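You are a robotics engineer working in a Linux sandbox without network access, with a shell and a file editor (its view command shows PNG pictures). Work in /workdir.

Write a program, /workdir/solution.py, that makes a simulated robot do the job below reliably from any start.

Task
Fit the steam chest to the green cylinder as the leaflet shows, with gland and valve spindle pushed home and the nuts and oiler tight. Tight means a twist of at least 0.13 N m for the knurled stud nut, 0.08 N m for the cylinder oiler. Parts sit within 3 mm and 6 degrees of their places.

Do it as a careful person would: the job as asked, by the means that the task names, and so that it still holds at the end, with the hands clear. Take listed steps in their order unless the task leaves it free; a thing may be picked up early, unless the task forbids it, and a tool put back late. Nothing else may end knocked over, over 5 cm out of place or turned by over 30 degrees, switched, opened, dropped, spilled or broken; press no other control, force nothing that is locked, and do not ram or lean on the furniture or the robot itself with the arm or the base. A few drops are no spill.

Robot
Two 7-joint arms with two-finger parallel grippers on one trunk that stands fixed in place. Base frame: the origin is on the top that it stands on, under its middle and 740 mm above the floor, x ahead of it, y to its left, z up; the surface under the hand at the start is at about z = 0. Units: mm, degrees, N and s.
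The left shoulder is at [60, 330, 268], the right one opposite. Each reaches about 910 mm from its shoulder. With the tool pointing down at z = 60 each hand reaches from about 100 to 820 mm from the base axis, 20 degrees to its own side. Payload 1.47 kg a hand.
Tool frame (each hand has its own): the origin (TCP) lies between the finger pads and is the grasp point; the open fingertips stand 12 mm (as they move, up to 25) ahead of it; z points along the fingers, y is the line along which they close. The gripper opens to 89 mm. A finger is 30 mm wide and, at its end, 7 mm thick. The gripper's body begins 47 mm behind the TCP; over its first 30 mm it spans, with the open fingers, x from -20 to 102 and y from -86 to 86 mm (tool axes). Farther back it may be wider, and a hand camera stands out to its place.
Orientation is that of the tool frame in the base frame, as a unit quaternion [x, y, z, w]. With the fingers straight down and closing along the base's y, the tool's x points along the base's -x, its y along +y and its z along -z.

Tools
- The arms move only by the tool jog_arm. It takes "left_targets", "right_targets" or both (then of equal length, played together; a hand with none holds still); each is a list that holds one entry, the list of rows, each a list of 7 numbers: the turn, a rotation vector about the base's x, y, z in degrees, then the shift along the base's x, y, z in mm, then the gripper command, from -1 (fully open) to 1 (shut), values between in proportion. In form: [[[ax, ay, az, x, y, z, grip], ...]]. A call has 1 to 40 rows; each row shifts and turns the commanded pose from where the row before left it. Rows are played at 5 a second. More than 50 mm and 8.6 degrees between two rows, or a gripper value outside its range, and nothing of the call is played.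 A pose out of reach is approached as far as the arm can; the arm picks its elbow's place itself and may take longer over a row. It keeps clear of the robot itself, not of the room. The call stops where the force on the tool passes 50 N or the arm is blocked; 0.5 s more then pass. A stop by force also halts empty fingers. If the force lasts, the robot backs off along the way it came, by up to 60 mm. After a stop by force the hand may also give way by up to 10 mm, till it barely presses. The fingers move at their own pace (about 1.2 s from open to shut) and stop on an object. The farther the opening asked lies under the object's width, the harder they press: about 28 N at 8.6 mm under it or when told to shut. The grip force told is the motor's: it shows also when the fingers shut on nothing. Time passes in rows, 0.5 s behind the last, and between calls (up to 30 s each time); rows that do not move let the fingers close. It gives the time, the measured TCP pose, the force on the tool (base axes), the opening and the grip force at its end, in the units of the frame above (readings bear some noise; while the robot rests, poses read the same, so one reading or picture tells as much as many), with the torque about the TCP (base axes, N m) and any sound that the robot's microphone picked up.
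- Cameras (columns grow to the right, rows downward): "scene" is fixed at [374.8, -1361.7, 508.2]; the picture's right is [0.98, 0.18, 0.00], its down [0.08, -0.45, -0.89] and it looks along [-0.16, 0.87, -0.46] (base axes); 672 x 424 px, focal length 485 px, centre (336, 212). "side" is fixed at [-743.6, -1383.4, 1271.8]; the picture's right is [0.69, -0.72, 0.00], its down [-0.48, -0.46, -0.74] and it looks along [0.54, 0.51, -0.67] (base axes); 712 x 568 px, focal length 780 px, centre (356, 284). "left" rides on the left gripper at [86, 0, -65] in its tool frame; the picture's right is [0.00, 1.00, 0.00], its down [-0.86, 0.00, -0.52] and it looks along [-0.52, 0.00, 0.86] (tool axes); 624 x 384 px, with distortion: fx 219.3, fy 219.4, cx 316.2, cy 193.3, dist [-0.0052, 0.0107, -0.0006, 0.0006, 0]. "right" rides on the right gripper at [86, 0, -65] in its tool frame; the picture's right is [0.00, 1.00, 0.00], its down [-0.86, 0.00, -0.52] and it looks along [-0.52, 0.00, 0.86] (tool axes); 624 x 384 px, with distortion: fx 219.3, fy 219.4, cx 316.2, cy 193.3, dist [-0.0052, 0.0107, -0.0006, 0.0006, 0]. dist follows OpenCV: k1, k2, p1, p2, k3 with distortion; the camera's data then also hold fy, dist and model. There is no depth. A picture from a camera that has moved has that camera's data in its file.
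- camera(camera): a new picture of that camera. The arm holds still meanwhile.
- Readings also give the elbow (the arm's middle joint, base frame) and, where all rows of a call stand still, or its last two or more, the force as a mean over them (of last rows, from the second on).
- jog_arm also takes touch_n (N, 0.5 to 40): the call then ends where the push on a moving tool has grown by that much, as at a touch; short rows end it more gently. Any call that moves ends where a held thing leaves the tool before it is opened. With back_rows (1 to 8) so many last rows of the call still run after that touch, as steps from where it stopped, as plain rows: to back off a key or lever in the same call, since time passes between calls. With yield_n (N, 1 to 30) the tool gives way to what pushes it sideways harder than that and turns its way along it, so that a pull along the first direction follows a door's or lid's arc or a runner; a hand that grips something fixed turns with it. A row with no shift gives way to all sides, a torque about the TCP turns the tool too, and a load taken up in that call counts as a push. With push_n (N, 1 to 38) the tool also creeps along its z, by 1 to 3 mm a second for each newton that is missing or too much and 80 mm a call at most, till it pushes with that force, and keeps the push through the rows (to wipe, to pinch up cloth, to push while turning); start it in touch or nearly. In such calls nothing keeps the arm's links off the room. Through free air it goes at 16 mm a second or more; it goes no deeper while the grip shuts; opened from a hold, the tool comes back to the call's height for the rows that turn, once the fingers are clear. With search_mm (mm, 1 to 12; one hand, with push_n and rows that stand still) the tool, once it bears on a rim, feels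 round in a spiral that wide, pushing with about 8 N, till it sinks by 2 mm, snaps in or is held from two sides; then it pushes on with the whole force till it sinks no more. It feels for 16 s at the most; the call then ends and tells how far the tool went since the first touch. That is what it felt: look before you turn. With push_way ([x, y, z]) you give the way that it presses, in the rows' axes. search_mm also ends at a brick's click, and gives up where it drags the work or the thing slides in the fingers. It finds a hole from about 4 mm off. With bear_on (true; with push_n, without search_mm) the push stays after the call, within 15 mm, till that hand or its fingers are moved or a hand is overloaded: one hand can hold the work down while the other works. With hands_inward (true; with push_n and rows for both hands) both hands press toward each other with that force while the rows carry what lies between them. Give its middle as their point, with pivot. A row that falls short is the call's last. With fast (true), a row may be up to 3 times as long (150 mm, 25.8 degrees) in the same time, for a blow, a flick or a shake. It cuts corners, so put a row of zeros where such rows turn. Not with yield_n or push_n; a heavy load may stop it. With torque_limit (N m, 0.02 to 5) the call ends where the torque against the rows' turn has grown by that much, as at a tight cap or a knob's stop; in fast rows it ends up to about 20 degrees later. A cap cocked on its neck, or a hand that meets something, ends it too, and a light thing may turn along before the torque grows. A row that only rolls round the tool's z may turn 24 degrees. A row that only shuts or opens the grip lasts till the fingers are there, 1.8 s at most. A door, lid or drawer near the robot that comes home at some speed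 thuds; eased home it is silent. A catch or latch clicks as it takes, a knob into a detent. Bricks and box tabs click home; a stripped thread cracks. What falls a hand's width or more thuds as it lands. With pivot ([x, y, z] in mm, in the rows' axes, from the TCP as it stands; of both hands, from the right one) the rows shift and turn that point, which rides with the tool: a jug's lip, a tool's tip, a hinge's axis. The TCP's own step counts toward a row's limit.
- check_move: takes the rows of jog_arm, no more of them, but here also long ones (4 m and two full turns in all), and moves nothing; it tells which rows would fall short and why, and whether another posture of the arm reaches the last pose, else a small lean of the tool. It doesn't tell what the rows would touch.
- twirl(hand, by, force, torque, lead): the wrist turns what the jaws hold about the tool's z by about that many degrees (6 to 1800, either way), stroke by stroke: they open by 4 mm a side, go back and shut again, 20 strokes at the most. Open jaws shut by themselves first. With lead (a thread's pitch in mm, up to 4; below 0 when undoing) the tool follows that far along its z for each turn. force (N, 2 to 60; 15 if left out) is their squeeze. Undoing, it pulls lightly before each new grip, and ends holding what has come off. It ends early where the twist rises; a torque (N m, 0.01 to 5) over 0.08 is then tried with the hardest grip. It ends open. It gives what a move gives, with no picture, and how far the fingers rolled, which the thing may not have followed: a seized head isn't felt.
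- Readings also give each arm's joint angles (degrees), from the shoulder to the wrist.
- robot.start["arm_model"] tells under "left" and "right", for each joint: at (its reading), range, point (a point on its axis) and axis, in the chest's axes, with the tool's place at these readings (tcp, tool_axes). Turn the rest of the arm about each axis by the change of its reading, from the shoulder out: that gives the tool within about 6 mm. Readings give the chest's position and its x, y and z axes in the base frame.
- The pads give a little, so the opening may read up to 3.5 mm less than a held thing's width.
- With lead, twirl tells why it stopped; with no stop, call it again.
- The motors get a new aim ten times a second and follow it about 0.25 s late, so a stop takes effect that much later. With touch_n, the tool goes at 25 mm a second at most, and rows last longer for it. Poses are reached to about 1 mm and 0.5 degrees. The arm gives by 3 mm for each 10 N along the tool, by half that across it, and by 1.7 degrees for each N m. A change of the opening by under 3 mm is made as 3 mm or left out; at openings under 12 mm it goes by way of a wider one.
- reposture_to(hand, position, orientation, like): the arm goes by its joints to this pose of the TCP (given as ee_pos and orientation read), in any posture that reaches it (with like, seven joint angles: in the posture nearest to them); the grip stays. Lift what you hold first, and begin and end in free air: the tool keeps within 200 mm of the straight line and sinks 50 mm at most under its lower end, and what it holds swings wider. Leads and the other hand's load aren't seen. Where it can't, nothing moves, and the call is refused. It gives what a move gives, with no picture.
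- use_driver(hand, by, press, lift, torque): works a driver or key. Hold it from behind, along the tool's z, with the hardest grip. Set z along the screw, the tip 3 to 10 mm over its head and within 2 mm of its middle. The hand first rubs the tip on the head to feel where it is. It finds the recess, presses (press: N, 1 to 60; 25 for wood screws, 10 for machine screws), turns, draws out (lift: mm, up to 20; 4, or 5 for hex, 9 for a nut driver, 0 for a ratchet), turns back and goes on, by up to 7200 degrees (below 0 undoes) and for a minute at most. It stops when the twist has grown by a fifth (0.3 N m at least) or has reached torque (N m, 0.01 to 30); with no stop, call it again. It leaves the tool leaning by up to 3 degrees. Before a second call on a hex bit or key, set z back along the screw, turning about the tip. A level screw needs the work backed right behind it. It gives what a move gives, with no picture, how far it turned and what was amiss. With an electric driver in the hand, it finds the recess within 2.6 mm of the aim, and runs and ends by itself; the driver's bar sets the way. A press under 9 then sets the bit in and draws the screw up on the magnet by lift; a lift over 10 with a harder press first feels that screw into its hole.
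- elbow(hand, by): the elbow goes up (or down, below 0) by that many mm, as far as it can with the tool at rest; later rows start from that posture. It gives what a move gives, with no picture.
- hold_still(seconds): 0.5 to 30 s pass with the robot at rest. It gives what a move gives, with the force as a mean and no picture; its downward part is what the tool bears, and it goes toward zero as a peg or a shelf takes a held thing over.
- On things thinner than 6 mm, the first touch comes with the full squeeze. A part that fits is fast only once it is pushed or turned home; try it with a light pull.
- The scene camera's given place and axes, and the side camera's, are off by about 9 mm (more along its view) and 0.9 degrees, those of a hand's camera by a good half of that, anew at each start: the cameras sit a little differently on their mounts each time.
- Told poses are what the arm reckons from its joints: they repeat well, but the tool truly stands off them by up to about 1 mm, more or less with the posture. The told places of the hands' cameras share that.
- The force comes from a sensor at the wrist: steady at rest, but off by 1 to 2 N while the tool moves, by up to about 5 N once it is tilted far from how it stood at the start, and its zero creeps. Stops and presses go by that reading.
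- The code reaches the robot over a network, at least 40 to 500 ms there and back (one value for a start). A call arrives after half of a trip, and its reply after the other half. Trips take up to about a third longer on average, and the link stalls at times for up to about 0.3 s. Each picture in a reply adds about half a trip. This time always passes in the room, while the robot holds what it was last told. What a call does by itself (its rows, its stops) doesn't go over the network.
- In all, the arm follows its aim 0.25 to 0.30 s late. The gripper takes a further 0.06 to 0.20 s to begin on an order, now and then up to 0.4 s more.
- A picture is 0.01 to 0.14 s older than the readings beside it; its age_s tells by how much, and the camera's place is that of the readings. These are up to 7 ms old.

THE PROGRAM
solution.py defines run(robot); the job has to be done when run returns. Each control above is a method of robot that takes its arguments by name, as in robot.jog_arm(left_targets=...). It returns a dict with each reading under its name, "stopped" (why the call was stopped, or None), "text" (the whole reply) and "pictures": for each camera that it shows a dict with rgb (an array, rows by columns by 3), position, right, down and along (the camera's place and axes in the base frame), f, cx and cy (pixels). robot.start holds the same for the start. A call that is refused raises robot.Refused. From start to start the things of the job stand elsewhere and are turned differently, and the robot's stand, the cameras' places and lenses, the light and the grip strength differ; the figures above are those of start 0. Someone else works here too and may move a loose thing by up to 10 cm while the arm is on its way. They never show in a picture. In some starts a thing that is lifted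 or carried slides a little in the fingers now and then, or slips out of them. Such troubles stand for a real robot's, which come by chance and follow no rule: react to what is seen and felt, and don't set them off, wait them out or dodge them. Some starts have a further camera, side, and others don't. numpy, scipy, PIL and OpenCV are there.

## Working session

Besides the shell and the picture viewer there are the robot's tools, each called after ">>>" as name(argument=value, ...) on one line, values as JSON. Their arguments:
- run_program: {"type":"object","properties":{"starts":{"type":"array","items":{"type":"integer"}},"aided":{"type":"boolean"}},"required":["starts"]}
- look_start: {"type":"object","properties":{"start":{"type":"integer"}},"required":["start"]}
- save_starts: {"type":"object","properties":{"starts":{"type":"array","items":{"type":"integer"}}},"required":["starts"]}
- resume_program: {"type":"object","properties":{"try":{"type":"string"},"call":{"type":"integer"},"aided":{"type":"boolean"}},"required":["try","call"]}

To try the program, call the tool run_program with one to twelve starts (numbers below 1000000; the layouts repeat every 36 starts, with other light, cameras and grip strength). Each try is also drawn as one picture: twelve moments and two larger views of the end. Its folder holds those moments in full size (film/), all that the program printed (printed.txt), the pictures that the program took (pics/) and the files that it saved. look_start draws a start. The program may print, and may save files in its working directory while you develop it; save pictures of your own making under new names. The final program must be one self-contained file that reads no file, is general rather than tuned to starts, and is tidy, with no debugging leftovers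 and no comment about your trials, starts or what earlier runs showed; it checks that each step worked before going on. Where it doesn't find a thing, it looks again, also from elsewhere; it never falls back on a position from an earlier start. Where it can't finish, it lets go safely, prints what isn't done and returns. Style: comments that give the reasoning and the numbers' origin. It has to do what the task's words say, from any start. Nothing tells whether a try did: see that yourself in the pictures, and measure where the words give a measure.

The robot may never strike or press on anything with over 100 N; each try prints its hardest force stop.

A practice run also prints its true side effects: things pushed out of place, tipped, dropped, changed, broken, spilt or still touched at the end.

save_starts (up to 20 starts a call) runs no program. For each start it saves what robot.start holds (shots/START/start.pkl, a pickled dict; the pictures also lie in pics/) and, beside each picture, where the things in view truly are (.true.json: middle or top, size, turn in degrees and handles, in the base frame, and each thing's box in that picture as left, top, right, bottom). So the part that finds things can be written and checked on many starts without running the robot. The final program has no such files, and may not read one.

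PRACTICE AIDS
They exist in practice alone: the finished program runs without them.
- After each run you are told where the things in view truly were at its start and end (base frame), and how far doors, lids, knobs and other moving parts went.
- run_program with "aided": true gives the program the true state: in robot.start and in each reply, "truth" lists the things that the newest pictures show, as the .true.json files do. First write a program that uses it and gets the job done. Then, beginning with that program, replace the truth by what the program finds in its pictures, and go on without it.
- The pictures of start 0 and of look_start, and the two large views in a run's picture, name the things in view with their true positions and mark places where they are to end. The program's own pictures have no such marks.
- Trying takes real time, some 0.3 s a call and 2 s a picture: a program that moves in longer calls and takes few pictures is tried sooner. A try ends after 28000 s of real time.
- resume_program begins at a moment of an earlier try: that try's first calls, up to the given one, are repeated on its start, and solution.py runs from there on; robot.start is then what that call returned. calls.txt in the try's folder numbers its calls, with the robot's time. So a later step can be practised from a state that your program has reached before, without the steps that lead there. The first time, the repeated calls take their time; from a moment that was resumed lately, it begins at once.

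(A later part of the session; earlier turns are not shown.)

>>> run_program(starts=[1081,1083,1085,1088,1092,1094,1097,1112], aided=true)

```text
start 1081: the program ran to its end; ended at 2111 s after 586 calls; force stops 0; side effects: none; picture: runs/060_start1081/film.png
truly, at the start (base frame, mm): copper gasket middle [338.0, 426.0, 21.0], turned -89.0 degrees; steam chest middle [162.0, 66.0, 13.0], turned 41.0 degrees; slide valve middle [220.0, 320.0, 11.0], turned -33.0 degrees; brass gland middle [458.0, -149.0, 10.0], turned 120.0 degrees; valve spindle middle [98.0, -102.0, 25.0], turned -102.0 degrees; copper gasket middle [434.0, 427.0, 21.0], turned -89.0 degrees; chest cover middle [367.0, 289.0, 13.0], turned -88.0 degrees; cylinder oiler middle [342.0, -30.0, 12.0], turned -76.0 degrees; knurled stud nut middle [398.0, -52.0, 6.0], turned -10.0 degrees; knurled stud nut middle [168.0, -207.0, 6.0], turned 66.0 degrees; knurled stud nut middle [186.0, -156.0, 6.0], turned -127.0 degrees; knurled stud nut middle [184.0, -17.0, 6.0], turned 116.0 degrees; green cylinder middle [296.0, 96.0, 65.0], turned -90.0 degrees; gasket rack middle [386.0, 427.0, 10.0], turned -89.0 degrees; leaflet middle [596.0, 157.0, 133.0], turned -91.0 degrees; domed hub cap middle [381.0, 605.0, 12.0], turned -90.0 degrees
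truly, at the end (base frame, mm): copper gasket middle [296.0, 115.0, 79.0], turned 90.0 degrees; steam chest middle [297.0, 116.0, 93.0], turned -90.0 degrees; slide valve middle [296.0, 117.0, 89.0], turned 90.0 degrees; brass gland middle [296.0, 66.0, 92.0], turned -91.0 degrees; valve spindle middle [296.0, 93.0, 92.0], turned -91.0 degrees; copper gasket middle [296.0, 115.0, 107.0], turned -90.0 degrees; chest cover middle [296.0, 116.0, 121.0], turned 90.0 degrees; cylinder oiler middle [296.0, 116.0, 145.0], turned 145.0 degrees; knurled stud nut middle [275.0, 155.0, 122.0], turned -31.0 degrees; knurled stud nut middle [318.0, 155.0, 122.0], turned -17.0 degrees; knurled stud nut middle [275.0, 75.0, 122.0], turned 116.0 degrees; knurled stud nut middle [318.0, 75.0, 122.0], turned 32.0 degrees; steel spoke middle [256.0, 703.0, 22.0], turned -1.0 degrees; steel spoke middle [256.0, 664.0, 22.0], turned 0.0 degrees; steel spoke middle [256.0, 742.0, 22.0], turned 0.0 degrees; steel spoke middle [256.0, 625.0, 22.0], turned 1.0 degrees
Setback with the slide valve: the valve slipped out of the fingers.
Setback with nut 2: the fingers did not get hold of the nut.
The steam chest is fitted.
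2111 s; real 2834 cpu 147

start 1083: the program ran to its end; ended at 1888 s after 561 calls; force stops 0; side effects: none; picture: runs/060_start1083/film.png
truly, at the start (base frame, mm): copper gasket middle [296.0, -99.0, 21.0], turned -117.0 degrees; steam chest middle [113.0, -168.0, 13.0], turned 112.0 degrees; slide valve middle [474.0, -52.0, 11.0], turned 33.0 degrees; brass gland middle [106.0, -561.0, 10.0], turned -25.0 degrees; valve spindle middle [272.0, -578.0, 25.0], turned -92.0 degrees; copper gasket middle [382.0, -143.0, 21.0], turned -117.0 degrees; chest cover middle [417.0, -287.0, 13.0], turned -43.0 degrees; cylinder oiler middle [91.0, -673.0, 12.0], turned 87.0 degrees; knurled stud nut middle [218.0, -610.0, 6.0], turned -157.0 degrees; knurled stud nut middle [154.0, -501.0, 6.0], turned -131.0 degrees; knurled stud nut middle [397.0, -439.0, 6.0], turned -45.0 degrees; knurled stud nut middle [380.0, -642.0, 6.0], turned -67.0 degrees; domed hub cap middle [381.0, 105.0, 12.0], turned -90.0 degrees; knurled hub nut middle [441.0, 165.0, 6.0], turned -90.0 degrees; flanged axle bush middle [356.0, 180.0, 26.0], turned -90.0 degrees; gasket rack middle [339.0, -121.0, 10.0], turned -117.0 degrees
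truly, at the end (base frame, mm): copper gasket middle [297.0, -383.0, 107.0], turned 90.0 degrees; steam chest middle [297.0, -383.0, 93.0], turned -90.0 degrees; slide valve middle [296.0, -384.0, 89.0], turned 90.0 degrees; brass gland middle [297.0, -432.0, 92.0], turned -90.0 degrees; valve spindle middle [297.0, -405.0, 92.0], turned -90.0 degrees; copper gasket middle [296.0, -383.0, 79.0], turned -91.0 degrees; chest cover middle [296.0, -383.0, 121.0], turned 90.0 degrees; cylinder oiler middle [296.0, -383.0, 145.0], turned 89.0 degrees; knurled stud nut middle [275.0, -424.0, 122.0], turned 95.0 degrees; knurled stud nut middle [275.0, -344.0, 122.0], turned 153.0 degrees; knurled stud nut middle [318.0, -424.0, 122.0], turned -40.0 degrees; knurled stud nut middle [318.0, -344.0, 122.0], turned -95.0 degrees; spindle rest middle [271.0, -581.0, 14.0], turned -92.0 degrees; green cylinder middle [296.0, -403.0, 65.0], turned -90.0 degrees
The steam chest is fitted.
1888 s; real 2638 cpu 85

start 1085: the program ran to its end; ended at 1161 s after 496 calls; force stops 0; side effects: sc nut2 on the floor; picture: runs/060_start1085/film.png
truly, at the start (base frame, mm): copper gasket middle [208.0, 308.0, 21.0], turned -84.0 degrees; steam chest middle [375.0, 160.0, 13.0], turned -134.0 degrees; slide valve middle [186.0, 191.0, 11.0], turned 128.0 degrees; brass gland middle [337.0, -248.0, 10.0], turned 81.0 degrees; valve spindle middle [280.0, -324.0, 25.0], turned -91.0 degrees; copper gasket middle [303.0, 318.0, 21.0], turned -84.0 degrees; chest cover middle [332.0, -135.0, 13.0], turned -175.0 degrees; cylinder oiler middle [440.0, -246.0, 12.0], turned 30.0 degrees; knurled stud nut middle [471.0, -3.0, 6.0], turned 140.0 degrees;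 knurled stud nut middle [140.0, 20.0, 6.0], turned 61.0 degrees; knurled stud nut middle [409.0, 60.0, 6.0], turned -169.0 degrees; knurled stud nut middle [244.0, -230.0, 6.0], turned -122.0 degrees; green cylinder middle [296.0, -4.0, 65.0], turned -90.0 degrees; leaflet middle [610.0, 1.0, 133.0], turned -90.0 degrees; spindle rest middle [280.0, -327.0, 14.0], turned -91.0 degrees; gasket rack middle [255.0, 313.0, 10.0], turned -84.0 degrees
truly, at the end (base frame, mm): copper gasket middle [296.0, 16.0, 107.0], turned 90.0 degrees; steam chest middle [296.0, 16.0, 93.0], turned -90.0 degrees; slide valve middle [296.0, 17.0, 89.0], turned -90.0 degrees; brass gland middle [295.0, -34.0, 92.0], turned -90.0 degrees; valve spindle middle [296.0, -7.0, 92.0], turned -91.0 degrees; copper gasket middle [296.0, 15.0, 79.0], turned 90.0 degrees; chest cover middle [296.0, 15.0, 121.0], turned -90.0 degrees; cylinder oiler middle [440.0, -246.0, 12.0], turned 30.0 degrees; knurled stud nut middle [471.0, -3.0, 6.0], turned 140.0 degrees; knurled stud nut middle [-534.0, 18.0, -731.0], turned 8.0 degrees; knurled stud nut middle [318.0, -25.0, 122.0], turned 105.0 degrees; knurled stud nut middle [244.0, -230.0, 6.0], turned -122.0 degrees; steel spoke middle [256.0, 681.0, 22.0], turned 1.0 degrees; idler gear middle [131.0, -640.0, 19.0], turned -73.0 degrees; steel spoke middle [256.0, 642.0, 22.0], turned 0.0 degrees; steel spoke middle [256.0, 603.0, 22.0], turned -1.0 degrees
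Setback with the second gasket: the gasket is not in its place.
Setback with the second gasket: the gasket is not in its place.
Setback with nut 2: the nut slipped out of the fingers.
Setback with nut 2: the nut is not where it was.
Setback with nut 2: there is no grip from which the nut can be fitted.
Setback with nut 2: the nut is not where it was.
solution.py:2164: UserWarning: Gimbal lock detected. Setting third angle to zero since it is not possible to uniquely determine all angles.
  self.look_for(part)
Setback with nut 2: there is no grip from which the nut can be fitted.
Not fitted: nut 2, nut 3, nut 4, the oiler.
1161 s; real 1454 cpu 157

start 1088: the program ran to its end; ended at 1900 s after 585 calls; force stops 0; side effects: none; picture: runs/060_start1088/film.png
truly, at the start (base frame, mm): copper gasket middle [275.0, 239.0, 21.0], turned -79.0 degrees; steam chest middle [409.0, 7.0, 13.0], turned 92.0 degrees; slide valve middle [198.0, 48.0, 11.0], turned -130.0 degrees; brass gland middle [111.0, -86.0, 10.0], turned -71.0 degrees; valve spindle middle [230.0, -211.0, 25.0], turned -79.0 degrees; copper gasket middle [369.0, 256.0, 21.0], turned -79.0 degrees; chest cover middle [91.0, 99.0, 13.0], turned -53.0 degrees; cylinder oiler middle [300.0, -160.0, 12.0], turned 133.0 degrees; knurled stud nut middle [376.0, -71.0, 6.0], turned -110.0 degrees; knurled stud nut middle [266.0, -304.0, 6.0], turned 134.0 degrees; knurled stud nut middle [201.0, -66.0, 6.0], turned -150.0 degrees; knurled stud nut middle [410.0, 145.0, 6.0], turned 152.0 degrees; leaflet middle [575.0, 84.0, 133.0], turned -88.0 degrees; green cylinder middle [296.0, -4.0, 65.0], turned -90.0 degrees; gasket rack middle [322.0, 247.0, 10.0], turned -79.0 degrees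; spindle rest middle [230.0, -214.0, 14.0], turned -79.0 degrees
truly, at the end (base frame, mm): copper gasket middle [297.0, 15.0, 79.0], turned 90.0 degrees; steam chest middle [296.0, 15.0, 93.0], turned -90.0 degrees; slide valve middle [296.0, 15.0, 89.0], turned -90.0 degrees; brass gland middle [295.0, -34.0, 92.0], turned -91.0 degrees; valve spindle middle [295.0, -7.0, 92.0], turned -91.0 degrees; copper gasket middle [296.0, 15.0, 107.0], turned 90.0 degrees; chest cover middle [296.0, 15.0, 121.0], turned -90.0 degrees; cylinder oiler middle [296.0, 15.0, 145.0], turned 97.0 degrees; knurled stud nut middle [317.0, -25.0, 122.0], turned 161.0 degrees; knurled stud nut middle [318.0, 55.0, 122.0], turned -166.0 degrees; knurled stud nut middle [275.0, 55.0, 122.0], turned -143.0 degrees; knurled stud nut middle [274.0, -25.0, 122.0], turned 134.0 degrees; idler gear middle [131.0, -640.0, 19.0], turned -73.0 degrees; steel spoke middle [256.0, 681.0, 22.0], turned 1.0 degrees; steel spoke middle [256.0, 642.0, 22.0], turned 0.0 degrees; steel spoke middle [256.0, 603.0, 22.0], turned -1.0 degrees
Setback with the slide valve: the valve is not in its place.
Setback with the slide valve: the valve is not in its place.
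Setback with nut 3: the nut is not in its place.
The steam chest is fitted.
1900 s; real 2619 cpu 105

start 1092: the program ran to its end; ended at 2184 s after 597 calls; force stops 0; side effects: none; picture: runs/060_start1092/film.png
truly, at the start (base frame, mm): copper gasket middle [167.0, -14.0, 21.0], turned -73.0 degrees; steam chest middle [159.0, -191.0, 13.0], turned 46.0 degrees; slide valve middle [272.0, -473.0, 11.0], turned 48.0 degrees; brass gland middle [364.0, -385.0, 10.0], turned 177.0 degrees; valve spindle middle [175.0, -590.0, 25.0], turned -85.0 degrees; copper gasket middle [259.0, 15.0, 21.0], turned -73.0 degrees; chest cover middle [357.0, -164.0, 13.0], turned -156.0 degrees; cylinder oiler middle [84.0, -550.0, 12.0], turned 3.0 degrees; knurled stud nut middle [265.0, -585.0, 6.0], turned 106.0 degrees; knurled stud nut middle [264.0, -675.0, 6.0], turned -173.0 degrees; knurled stud nut middle [407.0, -489.0, 6.0], turned -71.0 degrees; knurled stud nut middle [344.0, -497.0, 6.0], turned 165.0 degrees; gasket rack middle [213.0, 1.0, 10.0], turned -73.0 degrees; domed hub cap middle [331.0, 155.0, 12.0], turned -90.0 degrees; spindle rest middle [174.0, -593.0, 14.0], turned -85.0 degrees; leaflet middle [554.0, -344.0, 133.0], turned -89.0 degrees
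truly, at the end (base frame, mm): copper gasket middle [246.0, -335.0, 79.0], turned -90.0 degrees; steam chest middle [246.0, -334.0, 93.0], turned -90.0 degrees; slide valve middle [246.0, -335.0, 89.0], turned -90.0 degrees; brass gland middle [246.0, -384.0, 92.0], turned -91.0 degrees; valve spindle middle [246.0, -358.0, 92.0], turned -90.0 degrees; copper gasket middle [246.0, -335.0, 107.0], turned 90.0 degrees; chest cover middle [246.0, -335.0, 121.0], turned 90.0 degrees; cylinder oiler middle [84.0, -550.0, 12.0], turned 3.0 degrees; knurled stud nut middle [265.0, -585.0, 6.0], turned 106.0 degrees; knurled stud nut middle [264.0, -675.0, 6.0], turned -173.0 degrees; knurled stud nut middle [407.0, -489.0, 6.0], turned -71.0 degrees; knurled stud nut middle [319.0, -505.0, 6.0], turned 137.0 degrees; spindle rest middle [174.0, -593.0, 14.0], turned -85.0 degrees; idler gear middle [81.0, -990.0, 19.0], turned -73.0 degrees; green cylinder middle [246.0, -354.0, 65.0], turned -90.0 degrees
Setback with the chest: the chest slipped out of the fingers.
Setback with nut 1: the nut slipped out of the fingers.
Setback with nut 1: the nut slipped out of the fingers.
Setback with nut 1: the nut does not get tight.
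solution.py:1935: UserWarning: Gimbal lock detected. Setting third angle to zero since it is not possible to uniquely determine all angles.
  seen_by = arm if self.notice(arm.look(), part) else self.look_for(part)
Setback with nut 1: there is no grip from which the nut can be fitted.
solution.py:2164: UserWarning: Gimbal lock detected. Setting third angle to zero since it is not possible to uniquely determine all angles.
  self.look_for(part)
Setback with nut 1: the nut does not get tight.
Not fitted: nut 1, nut 2, nut 3, nut 4, the oiler.
2184 s; real 2540 cpu 247

start 1094: the program ran to its end; ended at 2201 s after 615 calls; force stops 0; side effects: none; picture: runs/060_start1094/film.png
truly, at the start (base frame, mm): copper gasket middle [119.0, 131.0, 21.0], turned -121.0 degrees; steam chest middle [168.0, -39.0, 13.0], turned -175.0 degrees; slide valve middle [318.0, 87.0, 11.0], turned 137.0 degrees; brass gland middle [428.0, -311.0, 10.0], turned -97.0 degrees; valve spindle middle [216.0, -359.0, 25.0], turned -101.0 degrees; copper gasket middle [201.0, 82.0, 21.0], turned -121.0 degrees; chest cover middle [413.0, 63.0, 13.0], turned -161.0 degrees; cylinder oiler middle [308.0, -407.0, 12.0], turned -77.0 degrees; knurled stud nut middle [364.0, -220.0, 6.0], turned -8.0 degrees; knurled stud nut middle [208.0, -175.0, 6.0], turned -1.0 degrees; knurled stud nut middle [185.0, -112.0, 6.0], turned 94.0 degrees; knurled stud nut middle [242.0, -251.0, 6.0], turned 140.0 degrees; green cylinder middle [296.0, -104.0, 65.0], turned -90.0 degrees; gasket rack middle [160.0, 107.0, 10.0], turned -121.0 degrees; leaflet middle [608.0, -176.0, 133.0], turned -90.0 degrees; spindle rest middle [215.0, -362.0, 14.0], turned -101.0 degrees
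truly, at the end (base frame, mm): copper gasket middle [296.0, -84.0, 107.0], turned 90.0 degrees; steam chest middle [297.0, -84.0, 93.0], turned -90.0 degrees; slide valve middle [296.0, -86.0, 89.0], turned 90.0 degrees; brass gland middle [297.0, -133.0, 92.0], turned -90.0 degrees; valve spindle middle [297.0, -106.0, 92.0], turned -90.0 degrees; copper gasket middle [296.0, -85.0, 79.0], turned 90.0 degrees; chest cover middle [296.0, -85.0, 121.0], turned -90.0 degrees; cylinder oiler middle [296.0, -85.0, 145.0], turned 106.0 degrees; knurled stud nut middle [274.0, -125.0, 122.0], turned -103.0 degrees; knurled stud nut middle [275.0, -45.0, 122.0], turned -93.0 degrees; knurled stud nut middle [317.0, -125.0, 122.0], turned 1.0 degrees; knurled stud nut middle [318.0, -45.0, 122.0], turned 133.0 degrees; idler gear middle [131.0, -740.0, 19.0], turned -73.0 degrees; steel spoke middle [256.0, 581.0, 22.0], turned 1.0 degrees; steel spoke middle [256.0, 542.0, 22.0], turned 0.0 degrees; double gear middle [6.0, -735.0, 19.0], turned -56.0 degrees
Setback with the cover: the cover slipped out of the fingers.
Setback with the cover: the cover slipped out of the fingers.
The steam chest is fitted.
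2201 s; real 2977 cpu 151

start 1097: the program ran to its end; ended at 1795 s after 544 calls; force stops 0; side effects: none; picture: runs/060_start1097/film.png
truly, at the start (base frame, mm): copper gasket middle [116.0, 67.0, 21.0], turned -96.0 degrees; steam chest middle [175.0, -114.0, 13.0], turned -29.0 degrees; slide valve middle [178.0, -263.0, 11.0], turned -55.0 degrees; brass gland middle [438.0, -398.0, 10.0], turned 36.0 degrees; valve spindle middle [169.0, -470.0, 25.0], turned -70.0 degrees; copper gasket middle [211.0, 56.0, 21.0], turned -96.0 degrees; chest cover middle [443.0, 36.0, 13.0], turned -80.0 degrees; cylinder oiler middle [376.0, -276.0, 12.0], turned 99.0 degrees; knurled stud nut middle [449.0, -84.0, 6.0], turned -21.0 degrees; knurled stud nut middle [150.0, -197.0, 6.0], turned 146.0 degrees; knurled stud nut middle [385.0, -114.0, 6.0], turned -34.0 degrees; knurled stud nut middle [271.0, -498.0, 6.0], turned -87.0 degrees; green cylinder middle [296.0, -204.0, 65.0], turned -90.0 degrees; leaflet middle [595.0, -255.0, 133.0], turned -92.0 degrees; spindle rest middle [169.0, -473.0, 14.0], turned -70.0 degrees; gasket rack middle [163.0, 61.0, 10.0], turned -96.0 degrees
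truly, at the end (base frame, mm): copper gasket middle [296.0, -184.0, 107.0], turned 90.0 degrees; steam chest middle [296.0, -184.0, 93.0], turned -89.0 degrees; slide valve middle [295.0, -183.0, 89.0], turned 91.0 degrees; brass gland middle [297.0, -233.0, 92.0], turned -89.0 degrees; valve spindle middle [297.0, -206.0, 92.0], turned -89.0 degrees; copper gasket middle [295.0, -184.0, 79.0], turned 90.0 degrees; chest cover middle [295.0, -184.0, 121.0], turned 90.0 degrees; cylinder oiler middle [295.0, -184.0, 145.0], turned 91.0 degrees; knurled stud nut middle [274.0, -224.0, 122.0], turned 98.0 degrees; knurled stud nut middle [274.0, -144.0, 122.0], turned 58.0 degrees; knurled stud nut middle [317.0, -224.0, 122.0], turned -118.0 degrees; knurled stud nut middle [317.0, -144.0, 122.0], turned 171.0 degrees; idler gear middle [131.0, -840.0, 19.0], turned -73.0 degrees; double gear middle [6.0, -835.0, 19.0], turned -56.0 degrees; spindle rest middle [169.0, -473.0, 14.0], turned -70.0 degrees
The steam chest is fitted.
1795 s; real 2398 cpu 118

start 1112: the program ran to its end; ended at 420 s after 225 calls; force stops 5, the hardest at 85 N; side effects: sc block was pushed out of place; picture: runs/060_start1112/film.png
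truly, at the start (base frame, mm): copper gasket middle [202.0, 330.0, 21.0], turned -75.0 degrees; steam chest middle [122.0, -19.0, 13.0], turned 93.0 degrees; slide valve middle [145.0, 198.0, 11.0], turned 44.0 degrees; brass gland middle [85.0, 101.0, 10.0], turned 98.0 degrees; valve spindle middle [111.0, -181.0, 25.0], turned -85.0 degrees; copper gasket middle [295.0, 354.0, 21.0], turned -75.0 degrees; chest cover middle [307.0, 203.0, 13.0], turned 11.0 degrees; cylinder oiler middle [331.0, -236.0, 12.0], turned -79.0 degrees; knurled stud nut middle [384.0, -113.0, 6.0], turned -129.0 degrees; knurled stud nut middle [402.0, -264.0, 6.0], turned 162.0 degrees; knurled stud nut middle [370.0, -25.0, 6.0], turned -180.0 degrees; knurled stud nut middle [506.0, -231.0, 6.0], turned -167.0 degrees; leaflet middle [561.0, 67.0, 133.0], turned -98.0 degrees; green cylinder middle [296.0, -4.0, 65.0], turned -90.0 degrees; gasket rack middle [249.0, 342.0, 10.0], turned -75.0 degrees; domed hub cap middle [381.0, 505.0, 12.0], turned -90.0 degrees
truly, at the end (base frame, mm): copper gasket middle [248.0, -263.0, 79.0], turned 89.0 degrees; steam chest middle [248.0, -264.0, 93.0], turned -90.0 degrees; slide valve middle [248.0, -279.0, 89.0], turned -90.0 degrees; brass gland middle [85.0, 101.0, 10.0], turned 98.0 degrees; valve spindle middle [111.0, -181.0, 25.0], turned -85.0 degrees; copper gasket middle [295.0, 354.0, 21.0], turned -75.0 degrees; chest cover middle [307.0, 203.0, 13.0], turned 11.0 degrees; cylinder oiler middle [332.0, -241.0, 12.0], turned -124.0 degrees; knurled stud nut middle [384.0, -113.0, 6.0], turned -129.0 degrees; knurled stud nut middle [402.0, -264.0, 6.0], turned 162.0 degrees; knurled stud nut middle [370.0, -25.0, 6.0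], turned -180.0 degrees; knurled stud nut middle [506.0, -231.0, 6.0], turned -167.0 degrees; idler gear middle [131.0, -640.0, 19.0], turned -73.0 degrees; steel spoke middle [256.0, 681.0, 22.0], turned 1.0 degrees; steel spoke middle [256.0, 642.0, 22.0], turned 0.0 degrees; steel spoke middle [256.0, 603.0, 22.0], turned -1.0 degrees
Setback with the slide valve: the valve is not in its place.
Setback with the chest: the arm fell short of its aim.
Setback with the chest: the hand met something.
Setback with the chest: the hand met something.
Setback with the chest: the hand met something.
Setback with the chest: the hand met something.
While clearing the hands: the hand met something.
Not fitted: the chest, the gland, the valve spindle, the second gasket, the cover, nut 1, nut 2, nut 3, nut 4, the oiler.
420 s; real 570 cpu 63
```

```bash
cd /workdir; dev/S 060
```

```text
060_start1081: [2 @235] the valve slipped out of the fingers; [9 @919] the fingers did not get hold of the nut; The steam chest is fitted. 2111 s; real 2834 cpu 147 
060_start1083: The steam chest is fitted. 1888 s; real 2638 cpu 85 
060_start1085: [6 @460] the gasket is not in its place; [6 @534] the gasket is not in its place; [9 @1156] the nut slipped out of the fingers; [9 @1176] the nut is not where it was; [9 @1253] there is no grip from which the nut can be fitted; [9 @1316] the nut is not where it was; [9 @1392] there is no grip from which the nut can be fitted; Not fitted: nut 2, nut 3, nut 4, the oiler. 1161 s; real 1454 cpu 157 
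060_start1088: [2 @242] the valve is not in its place; [2 @288] the valve is not in its place; [10 @1382] the nut is not in its place; The steam chest is fitted. 1900 s; real 2619 cpu 105 
060_start1092: [3 @279] the chest slipped out of the fingers; [8 @581] the nut slipped out of the fingers; [8 @595] the nut slipped out of the fingers; [8 @631] the nut does not get tight; [8 @1465] there is no grip from which the nut can be fitted; [8 @1714] the nut does not get tight; Not fitted: nut 1, nut 2, nut 3, nut 4, the oiler. 2184 s; real 2540 cpu 247 
060_start1094: [7 @534] the cover slipped out of the fingers; [7 @550] the cover slipped out of the fingers; The steam chest is fitted. 2201 s; real 2977 cpu 151 
060_start1097: The steam chest is fitted. 1795 s; real 2398 cpu 118 
060_start1112: [2 @244] the valve is not in its place; [3 @346] the arm fell short of its aim; [3 @518] the hand met something; [3 @526] the hand met something; [3 @531] the hand met something; [3 @545] the hand met something; Not fitted: the chest, the gland, the valve spindle, the second gasket, the cover, nut 1, nut 2, nut 3, nut 4, the oiler. 420 s; real 570 cpu 63 
```

```bash
cd /workdir; awk '/===== 3 the chest/{f=1} f' runs/060_start1112/log.txt | cut -c1-250 | sed -n '1,50p' | grep -v "camera"
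```

```text
===== 3 the chest cpu 52 real 346
143 check left 8 every row is in reach
144 272s jog_a l 23  [ 139.8   14.3  103.7 -122.    -0.4    0.2] e [-1.2 -0.4  0.7] F [0.4, 0.1, 0.2] T [-0.03, 0.04, -0.02] w 88.8 J7 133.7 el 564  
146 278s jog_a l 1  [ 140.    14.2  103.9 -122.    -0.3    0.2] e [-0.4 -0.3  0.5] F [0.5, 0.2, 0.3] T [-0.05, 0.05, -0.02] w 72.0 J7 133.5 el 564  
147 check left 11 every row is in reach
148 284s jog_a l 26  [121.3 -49.9  83.1  93.2  20.1  -0.3] e [-0.7 -1.1  0.8] F [0.7, -0.2, 0.1] T [0.0, 0.08, 0.02] w 72.0 J7 -5.8 el 544  
150 check left 2 every row is in reach
151 289s jog_a l 1  [121.9 -50.5  81.6  93.2  20.1  -0.1] e [-0.2 -1.2 -0.7] F [0.6, 0.3, 0.3] T [-0.07, 0.05, 0.01] w 72.0 J7 -6.0 el 543  
   # grasp chest (array([0., 1., 0.]), 58)  [122.09 -49.3   27.31  93.13  20.     0.  ] 0.0
152 292s jog_a l 14 {'touch_n': 6} [121.2 -50.1  27.6  93.2  20.1  -0.1] e [-0.9 -0.8  0.3] F [0.5, -0.4, 0.0] T [0.04, 0.04, 0.01] w 72.0 J7 -6.7 el 528  
153 294s jog_a l 1  [121.7 -50.1  27.6  93.2  20.   -0.2] e [-0.2 -0.6  0.2] F [2.4, -0.2, 0.8] T [0.09, 0.2, -0.06] w 58.1 J7 -6.8 el 528  
154 295s jog_a l 2  [121.6 -49.9  31.6  93.2  19.8  -0.2] e [-0.3 -0.4 -1.8] F [0.9, 0.0, -6.5] T [-0.2, 0.1, 0.03] w 58.1 J7 -6.6 el 530  
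155 297s jog_a l 4  [121.6 -49.8  59.7  93.2  20.    0. ] e [-0.3 -0.3  0.3] F [0.7, 0.3, -6.0] T [-0.22, 0.09, 0.02] w 58.1 J7 -6.2 el 538  
156 check left 10 every row is in reach
157 304s jog_a l 29  [294.9  -2.3 170.7 -90.1  19.7   0. ] e [ 0.5 -1.5  0. ] F [0.6, 0.3, -6.2] T [0.14, 0.06, -0.05] w 58.1 J7 129.0 el 563  
   # assembly [294.31  14.65   0.11 -89.96  -0.07  -0.03] 0.83 338
159 306s jog_a l 3  [293.7  50.8 170.5 -89.4  35.7  -0.2] e [-0.4 -1.1 -0.2] F [0.4, -0.1, -6.1] T [0.24, 0.04, -0.07] w 58.1 J7 109.2 el 536  
160 307s jog_a l 2 {'touch_n': 5} [294.2  51.2 162.5 -89.2  35.7  -0.2] e [ 0.1 -0.7 -0.4] F [1.4, 0.1, -5.8] T [0.22, 0.09, -0.09] w 58.1 J7 107.6 el 537  
161 308s jog_a l 1  [294.1  51.2 163.1 -89.5  35.8  -0.1] e [ 0.1 -1.1  0.3] F [2.3, -2.5, -6.0] T [0.17, 0.1, -0.11] w 58.1 J7 107.6 el 537  
162 309s jog_a l 1  [294.1  51.2 163.2 -89.4  35.8  -0.1] e [ 0.1 -1.7  0.4] F [2.1, -2.5, -6.1] T [0.12, 0.06, -0.1] w 58.1 J7 107.5 el 537  
163 310s jog_a l 1  [294.4  51.4 163.  -89.6  36.   -0.1] e [ 0.4 -2.1  0.2] F [1.7, -5.5, -6.2] T [0.06, 0.07, -0.16] w 58.1 J7 107.1 el 537  
164 312s jog_a l 40 {'touch_n': 3} [294.5  51.3 161.7 -89.9  36.2   0.2] e [ 0.5 -2.1 46.8] F [1.5, -2.7, -5.8] T [0.16, 0.01, -0.04] w 58.1 J7 106.3 el 537 stopped in row 5 (left hand): the force on the tool changed by as much as was asked; the comm
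165 313s jog_a l 1  [294.3  51.3 161.7 -89.4  36.3  -0.2] e [-0.2 -0.6  0. ] F [2.3, -8.9, -7.5] T [-0.04, 0.0, -0.13] w 58.1 J7 106.4 el 537  
   # slide chest 53.2 [ 0.6  -3.4  -1.3  -0.1  -0.07  0.03]
166 318s jog_a l 24 {'push_n': 3, 'push_way': [-0.0, -0.0, -1.0]} [294.4  51.9 151.1 -89.3  36.6  -0.1] e [ -0.1   0.  -10.6] F [1.1, -4.9, -4.0] T [-0.09, -0.01, -0.14] w 58.1 J7 103.5 el 539  
167 320s jog_a l 40 {'touch_n': 3} [294.5  51.8 149.9 -89.6  36.5  -0.1] e [ 0.1  0.  46.8] F [2.6, -3.1, -7.2] T [0.12, 0.07, -0.23] w 58.1 J7 103.1 el 539 stopped in row 4 (left hand): the force on the tool changed by as much as was asked; the comm
168 321s jog_a l 1  [294.4  52.  150.2 -89.3  36.4  -0.2] e [-0.3 -0.3  0.3] F [4.0, -8.2, -7.9] T [0.01, -0.04, -0.26] w 58.1 J7 103.4 el 539  
   # slide chest 41.8 [ 2.3  -2.7  -1.7  -0.05 -0.11 -0.1 ]
169 327s jog_a l 24 {'push_n': 3, 'push_way': [-0.0, -0.0, -1.0]} [294.8  52.8 147.9 -89.6  36.6   0. ] e [ 0.1  0.5 -2. ] F [1.1, -5.4, -2.4] T [-0.22, -0.01, -0.08] w 58.1 J7 102.1 el 539  
170 328s jog_a l 37 {'touch_n': 3} [294.6  52.9 147.8 -89.6  36.6   0. ] e [-0.1  0.7 43.7] F [1.7, -4.0, -5.8] T [0.05, 0.04, -0.07] w 58.1 J7 102.0 el 539 stopped in row 3 (left hand): the force on the tool changed by as much as was asked; the comm
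171 329s jog_a l 1  [294.6  52.7 148.2 -89.5  36.3   0. ] e [ 0.  -0.5  0.4] F [0.8, -7.5, -5.2] T [-0.1, 0.02, -0.23] w 58.1 J7 102.5 el 540  
   # slide chest 39.7 [-0.9  -2.    1.   -0.16 -0.05 -0.07]
172 334s jog_a l 24 {'push_n': 3, 'push_way': [-0.0, -0.0, -1.0]} [294.5  53.5 146.5 -89.4  36.7  -0. ] e [-0.1  0.3 -1.3] F [0.2, -5.5, -1.5] T [-0.34, 0.2, -0.23] w 58.1 J7 101.2 el 540  
173 336s jog_a l 1  [294.5  53.5 146.4 -89.3  36.7   0. ] e [ 0.2  0.3 -0.1] F [0.9, -5.5, -1.8] T [-0.25, 0.01, -0.16] w 58.1 J7 101.3 el 540  
174 337s jog_a l 35 {'touch_n': 3} [294.5  53.9 144.3 -89.3  36.4  -0.1] e [ 0.2  0.8 39.5] F [1.8, -3.9, -5.1] T [0.05, 0.0, -0.08] w 58.1 J7 101.0 el 541 stopped in row 5 (left hand): the force on the tool changed by as much as was asked; the comma
175 338s jog_a l 1  [294.3  53.9 144.4 -89.3  36.3   0. ] e [-0.2 -0.3  0.1] F [3.3, -6.3, -5.5] T [-0.03, 0.02, -0.31] w 58.1 J7 101.2 el 541  
   # slide chest 35.9 [ 1.6  -0.8   0.7  -0.09 -0.05 -0.15]
176 344s jog_a l 24 {'push_n': 3, 'push_way': [-0.0, -0.0, -1.0]} [294.3  54.4 142.4 -89.1  36.7  -0. ] e [-0.2  0.2 -1.9] F [1.7, -6.1, -2.3] T [-0.28, -0.06, -0.13] w 58.1 J7 100.0 el 540  
177 345s jog_a l 32 {'touch_n': 3} [294.1  54.5 142.2 -89.2  36.5  -0.2] e [-0.4  0.3 37.7] F [2.2, -4.5, -5.0] T [0.01, 0.0, -0.1] w 58.1 J7 100.0 el 541 stopped in row 3 (left hand): the force on the tool changed by as much as was asked; the comman
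178 346s jog_a l 1  [294.1  54.3 142.7 -89.   36.1  -0.2] e [-0.1 -0.4  0.5] F [4.2, -7.5, -5.5] T [-0.07, 0.11, -0.25] w 58.1 J7 100.8 el 541  
   # slide chest 34.0 [ 2.5  -2.    0.7  -0.13  0.04 -0.09]
179 352s jog_a l 24 {'push_n': 3, 'push_way': [-0.0, -0.0, -1.0]} [293.9  55.1 141.6 -89.   36.5  -0.3] e [-0.3  0.4 -0.6] F [-0.2, -4.8, -0.8] T [0.1, 0.16, -0.1] w 58.1 J7 99.7 el 541  
180 353s jog_a l 1  [293.8  55.1 141.6 -88.8  36.5  -0.3] e [-0.   0.3 -0. ] F [1.2, -3.3, -1.8] T [-0.29, -0.04, -0.16] w 58.1 J7 99.7 el 541  
181 354s jog_a l 31 {'touch_n': 3} [293.7  55.2 141.6 -89.   36.6  -0.2] e [-0.1  0.4 36. ] F [2.2, -4.3, -3.4] T [-0.11, 0.06, -0.09] w 58.1 J7 99.5 el 541 stopped in row 1 (left hand): the force on the tool changed by as much as was asked; the comm
182 355s jog_a l 1  [293.6  55.  141.9 -88.8  36.3  -0.2] e [-0.2 -0.4  0.3] F [3.5, -5.3, -4.1] T [-0.11, 0.04, -0.3] w 58.1 J7 100.2 el 541  
   # slide chest 33.4 [ 1.8   0.2   2.1  -0.17 -0.03 -0.14]
183 360s jog_a l 24 {'push_n': 3, 'push_way': [-0.0, -0.0, -1.0]} [293.6  55.3 141.7 -88.7  36.5  -0.2] e [-0.2 -0.1  0.1] F [2.2, -7.0, -2.8] T [0.01, 0.04, -0.07] w 58.1 J7 99.7 el 541  
```

```bash
cd /workdir; wc -l src/*; ls dev; ls runs | tail -15
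```

```text
   427 src/a_shapes.py
   309 src/b_edges.py
   392 src/c_find.py
   334 src/d_motion.py
   172 src/e_plan.py
   546 src/f_job.py
   352 src/g_steps.py
  2532 total
L
S
aid.py
b.sh
base0.py
base1.py
ed.py
handpic.py
lay.py
lib.py
m.png
m1.py
m2.py
m3.py
m4.py
m5.py
m6.py
m7.py
meas.py
mo.py
mont.py
mp.py
n1.py
n2.py
n3.py
n4.py
pk2png.py
q1.py
q10.py
q11.py
q2.py
q3.py
q4.py
q5.py
q6.py
q7.py
q8.py
q9.py
r1.py
r2.py
r3.py
r4.py
r5.py
r6.py
run.py
shim.py
t10.py
t11.py
t12.py
t13.py
t14.py
t15.py
t16.py
t17.py
t18.py
t19.py
t20.py
t21.py
t22.py
t24.py
t25.py
t26.py
t27.py
t28.py
t29.py
t30.py
t31.py
t32.py
t33.py
t34.py
t9.py
u1.py
u2.py
w1.py
w2.py
w3.py
x1.py
x10.py
x11.py
x12.py
x13.py
x14.py
x2.py
x3.py
x4.py
x5.py
x6.py
x7.py
x8.py
x9.py
y1.py
y2.py
z1.py
z2.py
z3.py
z4.py
z5.py
z6.py
z7.py
z8.py
z9.py
058_start32
058_start6
058_start9
059_start1010
059_start1030
059_start1033
059_start1043
060_start1081
060_start1083
060_start1085
060_start1088
060_start1092
060_start1094
060_start1097
060_start1112
```

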